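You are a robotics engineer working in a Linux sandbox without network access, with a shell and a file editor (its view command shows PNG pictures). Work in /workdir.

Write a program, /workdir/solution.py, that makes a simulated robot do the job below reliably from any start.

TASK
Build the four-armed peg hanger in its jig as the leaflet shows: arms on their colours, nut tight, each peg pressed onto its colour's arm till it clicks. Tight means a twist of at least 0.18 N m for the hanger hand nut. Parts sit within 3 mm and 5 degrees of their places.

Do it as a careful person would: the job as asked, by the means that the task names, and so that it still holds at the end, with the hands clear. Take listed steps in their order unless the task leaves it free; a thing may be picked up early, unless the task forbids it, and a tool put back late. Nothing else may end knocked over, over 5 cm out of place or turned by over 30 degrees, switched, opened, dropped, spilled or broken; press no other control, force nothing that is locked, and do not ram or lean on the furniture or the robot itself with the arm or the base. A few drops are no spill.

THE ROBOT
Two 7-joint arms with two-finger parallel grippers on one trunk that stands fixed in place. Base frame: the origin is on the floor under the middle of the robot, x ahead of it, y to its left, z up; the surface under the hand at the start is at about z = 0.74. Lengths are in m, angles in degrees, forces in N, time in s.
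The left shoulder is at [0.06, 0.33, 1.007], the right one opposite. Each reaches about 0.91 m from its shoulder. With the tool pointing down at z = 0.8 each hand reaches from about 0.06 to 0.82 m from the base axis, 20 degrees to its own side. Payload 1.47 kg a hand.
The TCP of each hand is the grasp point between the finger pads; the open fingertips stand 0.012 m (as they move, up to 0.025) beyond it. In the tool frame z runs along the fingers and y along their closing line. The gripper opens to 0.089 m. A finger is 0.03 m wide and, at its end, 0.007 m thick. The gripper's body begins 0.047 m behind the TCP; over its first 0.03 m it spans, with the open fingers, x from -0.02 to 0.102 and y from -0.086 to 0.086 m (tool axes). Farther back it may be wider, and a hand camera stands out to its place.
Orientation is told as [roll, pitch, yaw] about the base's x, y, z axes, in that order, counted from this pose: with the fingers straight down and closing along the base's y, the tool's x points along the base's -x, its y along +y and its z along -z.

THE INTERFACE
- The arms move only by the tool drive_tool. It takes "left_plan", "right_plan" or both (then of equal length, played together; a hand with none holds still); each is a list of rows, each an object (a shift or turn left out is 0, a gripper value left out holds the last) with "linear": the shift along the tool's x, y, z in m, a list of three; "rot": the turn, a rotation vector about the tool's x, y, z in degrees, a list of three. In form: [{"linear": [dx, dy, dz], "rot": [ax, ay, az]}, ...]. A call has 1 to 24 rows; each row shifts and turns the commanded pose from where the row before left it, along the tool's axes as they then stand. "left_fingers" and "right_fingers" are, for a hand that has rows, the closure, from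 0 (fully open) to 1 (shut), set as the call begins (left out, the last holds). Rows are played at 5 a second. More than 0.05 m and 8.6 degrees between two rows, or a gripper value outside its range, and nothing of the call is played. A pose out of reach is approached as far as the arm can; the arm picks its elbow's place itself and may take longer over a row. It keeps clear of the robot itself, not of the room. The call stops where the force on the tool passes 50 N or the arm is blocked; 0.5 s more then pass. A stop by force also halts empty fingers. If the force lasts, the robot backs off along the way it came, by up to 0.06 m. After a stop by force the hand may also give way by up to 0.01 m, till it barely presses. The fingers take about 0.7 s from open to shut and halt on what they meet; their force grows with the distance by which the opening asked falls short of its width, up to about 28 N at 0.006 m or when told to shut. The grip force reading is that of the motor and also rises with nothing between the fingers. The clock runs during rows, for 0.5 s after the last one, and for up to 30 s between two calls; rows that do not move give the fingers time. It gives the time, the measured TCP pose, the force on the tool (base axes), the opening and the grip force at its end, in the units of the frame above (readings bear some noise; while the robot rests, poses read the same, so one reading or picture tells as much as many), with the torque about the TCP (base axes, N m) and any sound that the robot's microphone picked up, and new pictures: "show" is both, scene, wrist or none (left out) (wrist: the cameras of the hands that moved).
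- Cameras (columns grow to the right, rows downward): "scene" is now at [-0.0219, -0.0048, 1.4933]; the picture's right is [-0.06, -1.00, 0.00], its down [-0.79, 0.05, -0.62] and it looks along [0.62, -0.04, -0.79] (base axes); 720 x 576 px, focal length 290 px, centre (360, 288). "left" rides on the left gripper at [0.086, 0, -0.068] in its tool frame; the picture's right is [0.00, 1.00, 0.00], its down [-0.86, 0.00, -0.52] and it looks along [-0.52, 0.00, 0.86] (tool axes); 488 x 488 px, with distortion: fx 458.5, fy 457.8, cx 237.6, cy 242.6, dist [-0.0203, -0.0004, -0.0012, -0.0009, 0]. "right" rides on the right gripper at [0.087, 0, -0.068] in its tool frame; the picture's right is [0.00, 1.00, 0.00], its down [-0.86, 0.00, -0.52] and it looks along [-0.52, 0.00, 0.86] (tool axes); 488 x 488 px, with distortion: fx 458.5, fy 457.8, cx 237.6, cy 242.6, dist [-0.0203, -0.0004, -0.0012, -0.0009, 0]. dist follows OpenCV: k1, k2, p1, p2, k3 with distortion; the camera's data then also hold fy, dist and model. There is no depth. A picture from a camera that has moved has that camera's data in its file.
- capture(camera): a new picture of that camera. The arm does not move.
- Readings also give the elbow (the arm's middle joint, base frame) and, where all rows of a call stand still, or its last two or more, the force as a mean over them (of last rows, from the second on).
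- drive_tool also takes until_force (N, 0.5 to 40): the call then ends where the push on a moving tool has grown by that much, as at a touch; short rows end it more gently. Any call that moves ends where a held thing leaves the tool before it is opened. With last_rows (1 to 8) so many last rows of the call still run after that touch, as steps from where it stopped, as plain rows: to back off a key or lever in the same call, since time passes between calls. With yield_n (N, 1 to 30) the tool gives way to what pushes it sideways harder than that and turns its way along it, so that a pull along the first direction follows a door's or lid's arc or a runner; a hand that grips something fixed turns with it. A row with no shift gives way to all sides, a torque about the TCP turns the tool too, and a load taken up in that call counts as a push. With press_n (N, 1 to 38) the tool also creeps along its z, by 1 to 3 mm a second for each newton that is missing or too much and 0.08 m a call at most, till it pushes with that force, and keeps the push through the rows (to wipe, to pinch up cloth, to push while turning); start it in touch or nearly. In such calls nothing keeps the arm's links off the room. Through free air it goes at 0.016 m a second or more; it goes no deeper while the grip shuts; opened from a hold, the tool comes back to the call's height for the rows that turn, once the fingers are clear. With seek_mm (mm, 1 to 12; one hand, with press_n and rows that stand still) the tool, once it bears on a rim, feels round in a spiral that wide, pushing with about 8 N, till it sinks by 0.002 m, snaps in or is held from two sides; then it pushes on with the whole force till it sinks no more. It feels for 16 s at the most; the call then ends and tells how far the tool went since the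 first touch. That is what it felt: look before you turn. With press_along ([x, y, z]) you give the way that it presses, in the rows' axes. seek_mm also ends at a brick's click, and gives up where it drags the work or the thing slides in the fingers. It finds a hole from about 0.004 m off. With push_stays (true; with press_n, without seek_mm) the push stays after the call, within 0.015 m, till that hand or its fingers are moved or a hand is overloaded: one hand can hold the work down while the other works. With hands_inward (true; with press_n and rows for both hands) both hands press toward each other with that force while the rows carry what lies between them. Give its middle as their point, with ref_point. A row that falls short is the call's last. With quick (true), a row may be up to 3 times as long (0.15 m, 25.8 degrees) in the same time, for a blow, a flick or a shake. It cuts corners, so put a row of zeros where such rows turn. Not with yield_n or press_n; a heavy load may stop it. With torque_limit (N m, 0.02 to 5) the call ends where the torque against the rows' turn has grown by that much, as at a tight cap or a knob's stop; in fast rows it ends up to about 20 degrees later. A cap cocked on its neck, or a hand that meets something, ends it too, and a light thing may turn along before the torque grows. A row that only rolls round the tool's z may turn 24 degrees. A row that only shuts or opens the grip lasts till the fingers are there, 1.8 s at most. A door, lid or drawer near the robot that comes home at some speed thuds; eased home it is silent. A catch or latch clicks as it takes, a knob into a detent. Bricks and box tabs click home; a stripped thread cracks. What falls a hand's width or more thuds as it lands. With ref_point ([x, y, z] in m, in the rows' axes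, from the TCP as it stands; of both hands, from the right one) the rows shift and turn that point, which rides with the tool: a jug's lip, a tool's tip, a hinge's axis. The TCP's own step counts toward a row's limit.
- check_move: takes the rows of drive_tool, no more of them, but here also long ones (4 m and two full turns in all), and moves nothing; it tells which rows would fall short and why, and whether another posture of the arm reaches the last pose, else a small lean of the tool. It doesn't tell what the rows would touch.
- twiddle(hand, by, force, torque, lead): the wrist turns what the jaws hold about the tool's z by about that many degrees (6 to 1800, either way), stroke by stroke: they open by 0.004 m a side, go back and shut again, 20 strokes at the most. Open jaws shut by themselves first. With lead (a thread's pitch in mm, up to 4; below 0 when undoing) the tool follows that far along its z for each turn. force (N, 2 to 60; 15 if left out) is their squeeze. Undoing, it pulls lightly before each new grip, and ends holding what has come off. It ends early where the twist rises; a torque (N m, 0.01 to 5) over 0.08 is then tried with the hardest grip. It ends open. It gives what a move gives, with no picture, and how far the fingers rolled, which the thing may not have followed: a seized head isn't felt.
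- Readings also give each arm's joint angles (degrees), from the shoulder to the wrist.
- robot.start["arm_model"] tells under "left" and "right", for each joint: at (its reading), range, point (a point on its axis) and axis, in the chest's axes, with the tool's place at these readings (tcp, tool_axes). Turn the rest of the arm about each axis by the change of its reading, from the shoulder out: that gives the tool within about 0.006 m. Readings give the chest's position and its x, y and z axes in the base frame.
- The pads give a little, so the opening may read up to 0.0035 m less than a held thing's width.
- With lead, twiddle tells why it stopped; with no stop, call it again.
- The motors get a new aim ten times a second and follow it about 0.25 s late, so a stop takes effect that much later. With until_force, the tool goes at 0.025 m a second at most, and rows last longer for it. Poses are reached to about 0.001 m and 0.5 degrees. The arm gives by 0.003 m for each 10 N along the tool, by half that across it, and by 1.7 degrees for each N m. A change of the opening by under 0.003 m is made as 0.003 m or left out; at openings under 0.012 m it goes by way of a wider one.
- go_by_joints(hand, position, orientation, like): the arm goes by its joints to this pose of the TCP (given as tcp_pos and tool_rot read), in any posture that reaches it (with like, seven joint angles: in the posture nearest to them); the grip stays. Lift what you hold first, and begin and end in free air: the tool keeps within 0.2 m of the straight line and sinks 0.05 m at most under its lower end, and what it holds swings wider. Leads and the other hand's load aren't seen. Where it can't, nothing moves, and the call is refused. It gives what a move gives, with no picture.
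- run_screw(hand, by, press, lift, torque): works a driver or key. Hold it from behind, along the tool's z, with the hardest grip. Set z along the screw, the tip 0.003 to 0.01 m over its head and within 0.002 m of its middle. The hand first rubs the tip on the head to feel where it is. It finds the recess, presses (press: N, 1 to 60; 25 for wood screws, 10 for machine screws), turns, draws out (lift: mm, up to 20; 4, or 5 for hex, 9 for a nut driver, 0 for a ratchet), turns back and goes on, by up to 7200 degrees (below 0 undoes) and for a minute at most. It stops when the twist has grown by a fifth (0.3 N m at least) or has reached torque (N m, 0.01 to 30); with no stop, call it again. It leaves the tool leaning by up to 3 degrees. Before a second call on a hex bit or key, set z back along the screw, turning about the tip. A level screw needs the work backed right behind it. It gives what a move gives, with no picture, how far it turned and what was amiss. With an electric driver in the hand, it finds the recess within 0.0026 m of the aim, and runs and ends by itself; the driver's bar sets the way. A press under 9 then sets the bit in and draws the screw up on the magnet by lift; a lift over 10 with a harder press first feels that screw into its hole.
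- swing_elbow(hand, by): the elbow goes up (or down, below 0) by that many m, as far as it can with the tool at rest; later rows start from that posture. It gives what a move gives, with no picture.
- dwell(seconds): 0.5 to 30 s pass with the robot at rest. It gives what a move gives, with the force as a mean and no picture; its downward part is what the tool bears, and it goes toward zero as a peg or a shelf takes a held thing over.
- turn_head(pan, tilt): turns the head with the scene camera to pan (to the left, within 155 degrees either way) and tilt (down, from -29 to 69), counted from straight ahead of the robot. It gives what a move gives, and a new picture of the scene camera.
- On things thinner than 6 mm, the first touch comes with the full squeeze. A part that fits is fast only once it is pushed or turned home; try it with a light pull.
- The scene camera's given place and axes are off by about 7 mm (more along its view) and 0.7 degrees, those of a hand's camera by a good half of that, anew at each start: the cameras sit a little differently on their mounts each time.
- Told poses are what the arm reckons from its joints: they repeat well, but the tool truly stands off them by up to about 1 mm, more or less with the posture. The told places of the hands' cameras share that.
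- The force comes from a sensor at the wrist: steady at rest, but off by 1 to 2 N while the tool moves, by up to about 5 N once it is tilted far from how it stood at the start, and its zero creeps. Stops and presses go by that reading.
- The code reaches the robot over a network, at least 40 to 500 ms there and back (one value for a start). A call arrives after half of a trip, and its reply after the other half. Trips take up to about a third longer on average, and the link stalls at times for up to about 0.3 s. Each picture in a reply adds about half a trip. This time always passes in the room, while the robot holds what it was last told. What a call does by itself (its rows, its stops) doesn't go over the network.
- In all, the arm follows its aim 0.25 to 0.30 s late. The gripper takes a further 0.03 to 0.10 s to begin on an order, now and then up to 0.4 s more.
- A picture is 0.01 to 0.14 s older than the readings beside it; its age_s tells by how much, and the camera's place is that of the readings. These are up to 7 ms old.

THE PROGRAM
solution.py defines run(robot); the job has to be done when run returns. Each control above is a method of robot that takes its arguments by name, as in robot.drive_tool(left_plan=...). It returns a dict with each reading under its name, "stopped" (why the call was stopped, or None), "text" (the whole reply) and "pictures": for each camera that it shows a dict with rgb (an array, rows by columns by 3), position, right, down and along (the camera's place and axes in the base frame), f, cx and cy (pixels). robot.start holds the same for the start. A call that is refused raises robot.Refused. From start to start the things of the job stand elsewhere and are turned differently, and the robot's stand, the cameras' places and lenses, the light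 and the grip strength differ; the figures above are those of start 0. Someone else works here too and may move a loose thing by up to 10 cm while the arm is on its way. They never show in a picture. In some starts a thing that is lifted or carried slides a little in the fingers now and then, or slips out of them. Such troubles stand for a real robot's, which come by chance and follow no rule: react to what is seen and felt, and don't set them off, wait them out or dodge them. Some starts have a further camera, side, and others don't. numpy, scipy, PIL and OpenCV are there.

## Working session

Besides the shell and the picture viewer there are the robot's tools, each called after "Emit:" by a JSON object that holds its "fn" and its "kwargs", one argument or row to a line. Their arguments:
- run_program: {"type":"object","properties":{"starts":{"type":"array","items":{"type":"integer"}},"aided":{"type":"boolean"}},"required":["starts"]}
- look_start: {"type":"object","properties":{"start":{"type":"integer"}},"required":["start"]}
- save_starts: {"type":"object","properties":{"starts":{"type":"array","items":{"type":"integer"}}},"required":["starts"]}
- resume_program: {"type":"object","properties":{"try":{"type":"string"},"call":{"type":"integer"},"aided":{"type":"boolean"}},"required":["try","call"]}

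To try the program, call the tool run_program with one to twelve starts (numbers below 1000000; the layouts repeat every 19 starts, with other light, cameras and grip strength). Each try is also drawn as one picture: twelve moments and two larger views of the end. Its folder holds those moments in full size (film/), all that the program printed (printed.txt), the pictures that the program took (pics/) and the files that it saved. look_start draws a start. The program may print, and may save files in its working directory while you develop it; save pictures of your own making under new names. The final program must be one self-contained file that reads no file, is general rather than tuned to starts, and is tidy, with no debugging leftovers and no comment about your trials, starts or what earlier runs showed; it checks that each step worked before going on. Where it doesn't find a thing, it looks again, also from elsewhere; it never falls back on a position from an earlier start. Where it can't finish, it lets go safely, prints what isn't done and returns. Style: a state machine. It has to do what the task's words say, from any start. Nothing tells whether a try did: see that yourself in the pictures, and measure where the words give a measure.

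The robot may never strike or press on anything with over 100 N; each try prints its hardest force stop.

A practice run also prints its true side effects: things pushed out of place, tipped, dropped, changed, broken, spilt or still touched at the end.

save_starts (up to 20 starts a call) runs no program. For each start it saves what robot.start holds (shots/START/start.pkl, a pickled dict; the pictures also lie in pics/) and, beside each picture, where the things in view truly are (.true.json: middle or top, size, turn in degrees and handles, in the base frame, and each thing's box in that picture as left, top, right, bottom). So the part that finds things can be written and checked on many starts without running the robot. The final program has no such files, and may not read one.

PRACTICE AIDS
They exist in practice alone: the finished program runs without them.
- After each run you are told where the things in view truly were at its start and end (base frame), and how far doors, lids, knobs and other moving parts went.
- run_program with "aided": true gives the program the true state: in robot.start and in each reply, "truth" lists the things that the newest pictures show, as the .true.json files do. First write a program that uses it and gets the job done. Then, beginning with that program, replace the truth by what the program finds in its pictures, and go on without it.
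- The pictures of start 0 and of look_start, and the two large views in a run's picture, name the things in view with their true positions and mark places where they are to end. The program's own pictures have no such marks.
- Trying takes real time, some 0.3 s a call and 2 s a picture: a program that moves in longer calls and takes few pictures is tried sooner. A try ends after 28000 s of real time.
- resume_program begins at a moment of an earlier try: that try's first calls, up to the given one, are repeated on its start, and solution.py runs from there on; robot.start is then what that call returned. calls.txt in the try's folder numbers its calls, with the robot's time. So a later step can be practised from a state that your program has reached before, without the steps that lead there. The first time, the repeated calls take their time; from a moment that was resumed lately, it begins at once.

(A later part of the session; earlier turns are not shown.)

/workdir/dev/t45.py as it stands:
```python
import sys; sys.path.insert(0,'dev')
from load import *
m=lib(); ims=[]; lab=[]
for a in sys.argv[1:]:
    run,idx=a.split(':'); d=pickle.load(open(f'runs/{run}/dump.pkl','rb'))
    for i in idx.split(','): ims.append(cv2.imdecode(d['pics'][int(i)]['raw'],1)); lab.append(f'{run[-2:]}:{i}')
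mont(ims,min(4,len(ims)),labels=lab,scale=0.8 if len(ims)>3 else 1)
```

```bash
cd /workdir; grep "TEST\|RESULT\|costs\|seen\|recognise\|l_force\|fingers=1.0\|pic " runs/027_start97/log.txt | sed 's/  */ /g' | cut -c1-170 | grep -v "pic "
```

```text
TEST (17, 45, 4.7, 26)
costs [2.3 2.3 inf inf]
seen True
 #550 t1007.2 l 6 l_force=5 [0.5531, 0.2742, 0.784] F [0.0, -0.1, 0.4] T [-0.02, 0.01, 0.0] w 0.0397 0.0 
 #553 t1009.8 l 2 fingers=1.0 [0.553, 0.274, 0.7842] F [-0.1, -0.3, 0.5] T [0.01, 0.01, 0.01] w 0.0269 28.2 
RESULT opening 0.0269
RESULT moved 0.0003844590110544664 [-0.06 0.01 -0.38 -0.07 0.01 0.01] 0.0269
TEST (22, 45, 4.7, 26)
 recognise yellow peg pics [4, 5, 6] clump 1072 [ 90. 301. -76.] sup 0.92 n 309 pose [103.77 325.07 -78.6 -90.31 -0.96 150.85]
costs [2.3 2.3 inf inf]
seen True
 #573 t1041.9 l 6 l_force=5 [0.5511, 0.2702, 0.7845] F [0.1, 0.1, 0.6] T [-0.05, 0.04, 0.0] w 0.0397 0.0 
 #576 t1044.6 l 2 fingers=1.0 [0.551, 0.2699, 0.7845] F [0.2, -0.1, 0.6] T [-0.03, 0.04, 0.02] w 0.0264 28.0 
RESULT opening 0.0264
RESULT moved 0.00019226066450908662 [ 0.01 -0.02 -0.19 0.01 -0.18 0.02] 0.0264
TEST (27, 45, 4.7, 24)
 recognise yellow peg pics [11, 12, 13] clump 1086 [ 90. 301. -76.] sup 0.91 n 322 pose [103.68 324.87 -78.94 -89.9 -0.61 150.83]
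costs [2.2 2.2 inf inf]
seen True
 #597 t1077.3 l 6 l_force=5 [0.5487, 0.2656, 0.7848] F [0.2, -0.2, 0.5] T [-0.01, 0.03, 0.03] w 0.0397 0.1 
 #600 t1079.8 l 2 fingers=1.0 [0.5487, 0.2653, 0.7849] F [0.1, 0.0, 0.5] T [-0.03, 0.03, 0.01] w 0.0256 27.9 
RESULT opening 0.0256
RESULT moved 0.0002621330442355401 [-0.06 -0.03 -0.25 -0.01 0.16 0.02] 0.0256
TEST (31, 45, 4.7, 24)
 recognise yellow peg pics [18, 19, 20] clump 1072 [ 90. 301. -76.] sup 0.91 n 315 pose [103.74 324.77 -78.67 -90.24 -0.83 150.91]
costs [2.3 2.3 inf inf]
seen True
 #620 t1111.5 l 6 l_force=5 [0.5463, 0.2615, 0.7838] F [0.0, -0.1, 0.6] T [-0.03, 0.01, 0.0] w 0.04 0.1 
 #622 t1113.0 l 2 fingers=1.0 [0.5462, 0.2613, 0.7841] F [0.2, 0.0, 0.6] T [-0.01, 0.02, 0.02] w 0.0248 27.3 
RESULT opening 0.0248
RESULT moved 0.0003469122078902639 [ 0.01 -0.07 -0.34 -0.05 -0.04 -0.02] 0.0248
TEST (35, 45, 4.7, 24)
 recognise yellow peg pics [25, 26, 27] clump 1094 [ 90. 302. -76.] sup 0.91 n 311 pose [103.46 325.24 -78.6 -90.3 -1.31 151.1 ]
costs [2.3 2.3 inf inf]
seen True
 #642 t1146.0 l 6 l_force=5 [0.5444, 0.2585, 0.7841] F [0.1, -0.2, 0.2] T [0.01, 0.01, 0.02] w 0.0403 0.0 
 #644 t1147.3 l 2 fingers=1.0 [0.5442, 0.2583, 0.7842] F [0.3, -0.1, 0.2] T [0.01, 0.03, 0.03] w 0.0243 27.9 
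RESULT opening 0.0243
RESULT moved 0.0004531276177352047 [-0.03 -0.1 -0.44 -0.11 0.09 0. ] 0.0243
TEST (47, 45, 5.7, 14)
 recognise yellow peg pics [32, 33, 34] clump 1073 [ 90. 301. -76.] sup 0.91 n 322 pose [103.53 325.27 -79. -89.83 -0.64 151.03]
costs [2.2 2.2 inf inf]
seen True
 #663 t1177.6 l 6 l_force=5 [0.5387, 0.2478, 0.7825] F [-0.1, -0.2, 0.4] T [-0.01, 0.0, 0.0] w 0.04 0.1 
 #665 t1179.0 l 2 fingers=1.0 [0.5388, 0.2479, 0.7826] F [0.2, 0.0, 0.2] T [-0.01, 0.03, 0.01] w 0.0216 28.1 
RESULT opening 0.0216
RESULT moved 0.00016268222758915776 [-0.1 -0.12 0.05 -0.08 0.21 0.02] 0.0216
```

```bash
cd /workdir; awk '/recognise blue peg pics \[136/{p=1} p' runs/026_start105/log.txt | sed 's/  */ /g' | cut -c1-230 | grep -v "^Traceback\|File\| pic " | grep -v "F \[-\?[01]\.[0-9], -\?[01]\.[0-9], -\?[01]\.[0-9]\] .* 0\.[0-9] *$" | head -70
```

```text
 recognise blue peg pics [136, 137, 138] clump 1189 [-66. -55. 38.] sup 0.92 n 205 pose [ -65.89 -54.48 9.95 -0.14 0.02 -106.29]
STATE next_step #729 blue peg
STATE plan #729 blue peg
 grasp right [ -0. 0. 55.92 180. 0. 180. ] askew False w 0.012 0.026 cpu 0.0
STATE pick #729 blue peg
 measure blue peg pics [139] sup 0.87 n 94 pose [ -66.09 -54.34 10.12 -0.03 -0.37 -106.4 ] step [-0.08 -0.24 0.17 0.11 -0.39 -0.11]
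 #736 t1367.0 r 2 fingers=1.0 [0.5447, -0.0845, 0.9048] F [-0.9, 0.5, 0.2] T [-0.05, -0.14, 0.01] w 0.012 28.4 
 #737 t1368.6 r 3 l_force=12 [0.5451, -0.084, 0.9199] F [-0.9, -0.2, 0.0] T [0.06, -0.13, 0.0] w 0.012 27.7 
 #738 t1369.9 r 2 [0.5455, -0.0841, 0.9394] F [-0.7, 0.1, -0.3] T [0.01, -0.12, 0.01] w 0.012 27.9 
 measure blue peg pics [140] sup 0.69 n 31 pose [ -65.36 -53.32 44.7 -0.34 -0.33 -106.33] step [ 0.12 -0.06 0.08 0.02 0.1 -0. ]
 measure blue peg pics [140] sup 0.62 n 26 pose [ -66.08 -56.27 41.56 -0.33 -5.1 -106.31] step [ 0.34 0.09 3.32 0. -4.66 0. ]
 grasp right [ 0.53 0.05 55.8 179.98 0.18 180. ] askew False w 0.012 0.026 cpu 0.1
STATE deliver #739 blue peg
 #740 t1373.2 r 9 [0.542, 0.0073, 0.9197] F [-0.8, 0.2, -0.6] T [0.0, -0.13, 0.0] w 0.012 27.3 
 measure blue peg pics [141] sup 0.67 n 30 pose [-68.5 37.41 25.01 0.15 -0.13 -47.82] step [ 0. -0.03 0.02 0.01 0.03 0.01]
 measure blue peg pics [141] sup 0.76 n 34 pose [-67.79 36.65 23.57 0.15 -1.34 -47.82] step [-0.21 -0.03 1.45 0.01 -1.18 0.01]
 measure blue arm pics [141] sup 1.00 n 137 pose [-61.02 64.22 -0.01 -0. 0. 132.99] step [-0.01 -0.43 -0. -0. 0. 0.65]
 grasp right [ 0.52 0.08 55.82 179.98 0.2 -179.99] askew False w 0.012 0.026 cpu 0.1
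STATE insert #741 blue peg
 #742 t1375.1 r 2 [0.5594, 0.0236, 0.9128] F [-1.1, 0.5, -0.2] T [-0.06, -0.17, 0.01] w 0.012 28.1 
 #743 t1376.4 r 2 [0.5594, 0.0235, 0.9131] F [-0.8, 0.3, -0.3] T [-0.02, -0.13, 0.01] w 0.012 28.0 
 #744 t1377.8 r 2 [0.5597, 0.0235, 0.9145] F [-0.9, 0.3, -0.1] T [-0.04, -0.14, 0.0] w 0.012 27.3 
 #745 t1379.0 r 2 [0.5598, 0.0238, 0.9134] F [-0.8, 0.2, -0.3] T [-0.01, -0.12, 0.01] w 0.012 28.1 
 #746 t1380.3 r 2 [0.5595, 0.0233, 0.9144] F [-1.0, 0.2, -0.2] T [-0.02, -0.15, 0.0] w 0.012 27.9 
 #747 t1382.0 r 7 l_force=4 [0.5596, 0.024, 0.9115] F [-0.3, 0.2, 0.5] T [0.01, -0.11, 0.0] w 0.012 27.9 stopped in row 4 (right hand): TOUCH
STATE press_home #747 blue peg
 short [-0.12 0.5 6.81 0.15 -0.23 0.19] seat [-51.13 53.61 10. 0. 0. -47.01]
 #748 t1383.5 r 3 [0.5598, 0.024, 0.911] [0.2, -0.3, -46.8] F [-2.5, -0.5, 5.4] T [-0.04, -0.06, 0.01] w 0.012 27.6 
 #749 t1385.1 r 3 [0.5597, 0.024, 0.91] [0.4, -0.5, -46.8] F [-2.6, -1.6, 9.1] T [-0.1, -0.09, 0.01] w 0.012 27.8 
 #750 t1386.6 r 3 [0.5599, 0.0241, 0.9093] [0.4, -0.5, -46.8] F [-3.1, -1.3, 14.4] T [-0.1, -0.07, 0.01] w 0.012 27.8 
 #751 t1388.2 r 3 [0.5598, 0.0241, 0.909] [0.6, -0.5, -46.8] F [-3.2, -1.6, 18.2] T [-0.14, -0.04, 0.0] w 0.012 28.2 
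 #752 t1389.7 r 3 [0.5601, 0.0241, 0.9079] [0.4, -0.2, -46.9] F [-2.5, -1.9, 22.7] T [-0.11, 0.0, 0.0] w 0.012 28.2 
 #753 t1391.2 r 3 [0.56, 0.0243, 0.9074] [0.4, -0.3, -46.9] F [-2.0, -1.8, 25.8] T [-0.09, -0.05, 0.0] w 0.012 28.1 
 #754 t1392.7 r 3 [0.5594, 0.0241, 0.904] [0.8, -0.6, -46.8] F [0.7, 1.6, 26.4] T [-0.01, -0.09, -0.01] w 0.012 28.0 heard: snap
 #755 t1394.6 r 5 [0.5594, 0.024, 0.9041] F [-1.4, 0.0, 0.4] T [-0.06, -0.1, -0.01] w 0.012 28.2 
 let go blue peg [-0.16 0.65 -0.59 0.45 -0.33 0.19] True
STATE next_step #758 blue peg
STATE plan #758 blue peg
 grasp left [ 0. -0. 55.92 180. 0. -0. ] askew False w 0.012 0.026 cpu 0.0
STATE pick #758 blue peg
 measure blue peg pics [142] sup 0.98 n 104 pose [-62.03 243.41 -85.98 0.11 -0.03 -1.06] step [-0.03 0.41 0.02 0.11 -0.04 -1.06]
 #770 t1420.4 l 2 fingers=1.0 [0.5479, 0.212, 0.8088] F [0.4, 0.4, 0.1] T [-0.05, 0.05, 0.02] w 0.012 27.7 
 #771 t1421.9 l 3 l_force=12 [0.5478, 0.2119, 0.8235] F [0.3, 0.3, -0.4] T [-0.03, 0.04, 0.01] w 0.012 28.0 
 #772 t1423.2 l 2 [0.5479, 0.2117, 0.8438] F [0.5, 0.8, 0.1] T [-0.11, 0.06, 0.01] w 0.012 28.0 
 measure blue peg pics [143] sup 0.73 n 33 pose [-62.1 242.82 -51.31 0.13 -0.12 -1.02] step [-0.14 0.07 -0.17 0. 0.06 0.03]
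 measure blue peg pics [143] sup 0.95 n 41 pose [-61.89 242.82 -51.11 0.15 -0.7 -1. ] step [-0.31 0.08 -0.37 0.02 0.64 0.01]
 grasp left [ -0.01 0.07 55.2 180. -0.02 0.03] askew False w 0.012 0.026 cpu 0.2
STATE deliver #773 blue peg
 #774 t1425.9 l 9 [0.5286, 0.1075, 0.9192] F [0.6, 0.5, 0.1] T [-0.08, 0.09, 0.02] w 0.0 22.6 stopped in row 6 (left hand): the held thing left the tool; the commanded pose is now the measured one
TROUBLE Dropped it left the fingers
STATE recover #774 blue peg
STATE next_step #776 blue peg
STATE search #776 blue peg
 recognise blue peg pics [147, 148, 149] clump 1453 [-112. 206. -70.] sup 0.94 n 268 pose [-84.83 199.69 -70.82 174.15 85.38 -19.63]
STATE next_step #792 blue peg
STATE plan #792 blue peg
 grasp left [ 0. -0. 55.92 180. 0. -0. ] askew False w 0.012 0.026 cpu 0.0
STATE pick #792 blue peg
 measure blue peg pics [150] sup 0.98 n 106 pose [-120. 301.51 -85.99 0.13 -0.03 -1.4 ] step [ 0. 0.51 0.01 0.13 -0.03 -1.4 ]
 #798 t1476.5 l 2 fingers=1.0 [0.4905, 0.2702, 0.8098] F [0.4, 0.5, 0.0] T [-0.07, 0.05, 0.01] w 0.012 27.8 
 #799 t1478.0 l 3 l_force=12 [0.4898, 0.2702, 0.8239] F [0.8, 0.4, -0.2] T [-0.04, 0.11, 0.01] w 0.012 28.2 
 #800 t1479.4 l 2 [0.49, 0.2704, 0.844] F [0.3, 0.3, -0.3] T [-0.04, 0.05, 0.0] w 0.012 28.4 
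 measure blue peg pics [151] sup 0.98 n 41 pose [-120.14 301.18 -52.02 0.04 -0.14 -1.32] step [-0.14 0.17 -0.2 0.01 0.12 0.04]
 measure blue peg pics [151] sup 0.95 n 41 pose [-119.88 301.18 -52.01 0.05 -0.72 -1.31] step [-0.28 0.17 -0.21 0.02 0.7 0.03]
 grasp left [ 0.35 0.17 55.76 179.99 0.16 0.04] askew False w 0.012 0.026 cpu 0.2
STATE deliver #801 blue peg
 #802 t1482.0 l 9 [0.5037, 0.1421, 0.918] F [0.4, 0.4, 0.0] T [-0.05, 0.05, 0.01] w 0.0 20.4 stopped in row 6 (left hand): the held thing left the tool; the commanded pose is now the measured one
TROUBLE Dropped it left the fingers
STATE recover #802 blue peg
STATE next_step #804 blue peg
```

```bash
cd /workdir; awk '/recognise blue peg pics \[155/{p=1} p' runs/026_start105/log.txt | sed 's/  */ /g' | cut -c1-230 | grep -v "^Traceback\|File" | head -18; python dev/t45.py 026_start105:155,156,157,158 2>&1 | tail -2; cat runs/026_start105/printed.txt | tail -3
```

```text
 recognise blue peg pics [155, 156, 157] clump 1195 [-162. 255. -86.] sup 0.90 n 291 pose [-160.18 282.62 -85.5 94.64 -37.09 -6.32]
STATE next_step #817 blue peg
STATE plan #817 blue peg
 grasp left [-25.03 0. -13. 0. 50. 0. ] askew False w 0.012 0.026 cpu 0.5
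STATE pick #817 blue peg
 #818 t1518.6 l 15 fingers=0.71 [0.5613, 0.1605, 0.8321] F [0.6, 0.3, 0.4] T [-0.06, 0.06, 0.03] w 0.0256 0.0 
 pic 158 #819 off [-0.22 -0.58 -0.42] J [-2.5, 58.7, 38.2, 59.9, -22.9, 105.1, 17.2]
 measure blue peg pics [158] sup 0.88 n 69 pose [-84.81 199.75 -70.63 169.24 86.2 -23.96] step [-0.2 -0.05 -0.02 -0.6 -0.86 0.2 ]
 #820 t1520.5 l 2 [0.5492, 0.1642, 0.8136] F [0.3, 0.3, 0.3] T [-0.06, 0.04, 0.01] w 0.0256 0.0 
 #821 t1521.8 l 2 [0.5493, 0.1642, 0.8137] F [0.3, 0.5, 0.3] T [-0.07, 0.04, 0.03] w 0.0256 0.1 
 #822 t1524.0 l 6 l_force=5 [0.5359, 0.1663, 0.795] F [0.1, 0.3, 0.3] T [-0.05, 0.03, 0.01] w 0.0256 0.1 
 #823 t1525.3 l 2 [0.5359, 0.1663, 0.7951] F [0.2, 0.4, 0.4] T [-0.06, 0.02, 0.02] w 0.0256 0.1 
 #824 t1526.6 l 2 [0.5372, 0.1659, 0.795] F [0.3, 0.5, 0.3] T [-0.08, 0.04, 0.03] w 0.0256 0.1 
 #825 t1528.0 l 2 [0.5368, 0.1668, 0.7959] F [0.6, 0.4, 0.1] T [-0.07, 0.09, 0.03] w 0.0256 0.1 
 #826 t1529.7 l 2 fingers=1.0 [0.5369, 0.1667, 0.796] F [0.7, 0.0, 0.9] T [-0.05, 0.06, 0.0] w 0.0 23.0 
 #827 t1531.2 l 2 fingers=0.71 [0.5367, 0.1668, 0.7956] F [0.5, 0.4, 0.4] T [-0.07, 0.06, 0.02] w 0.026 0.0 
TROUBLE Lost the fingers did not close on it
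 job.run()
                ^^^^^^^^^^^^^^^^^^^^^^^^^^^^^^^^^^^^^^^^^^^^^^^^^^^^^^^^^^^^^^^^^^^^^^^^^^^^^^^^^^
_pickle.PicklingError: Can't pickle <class '<run_path>.Grasp'>: import of module '<run_path>' failed
```

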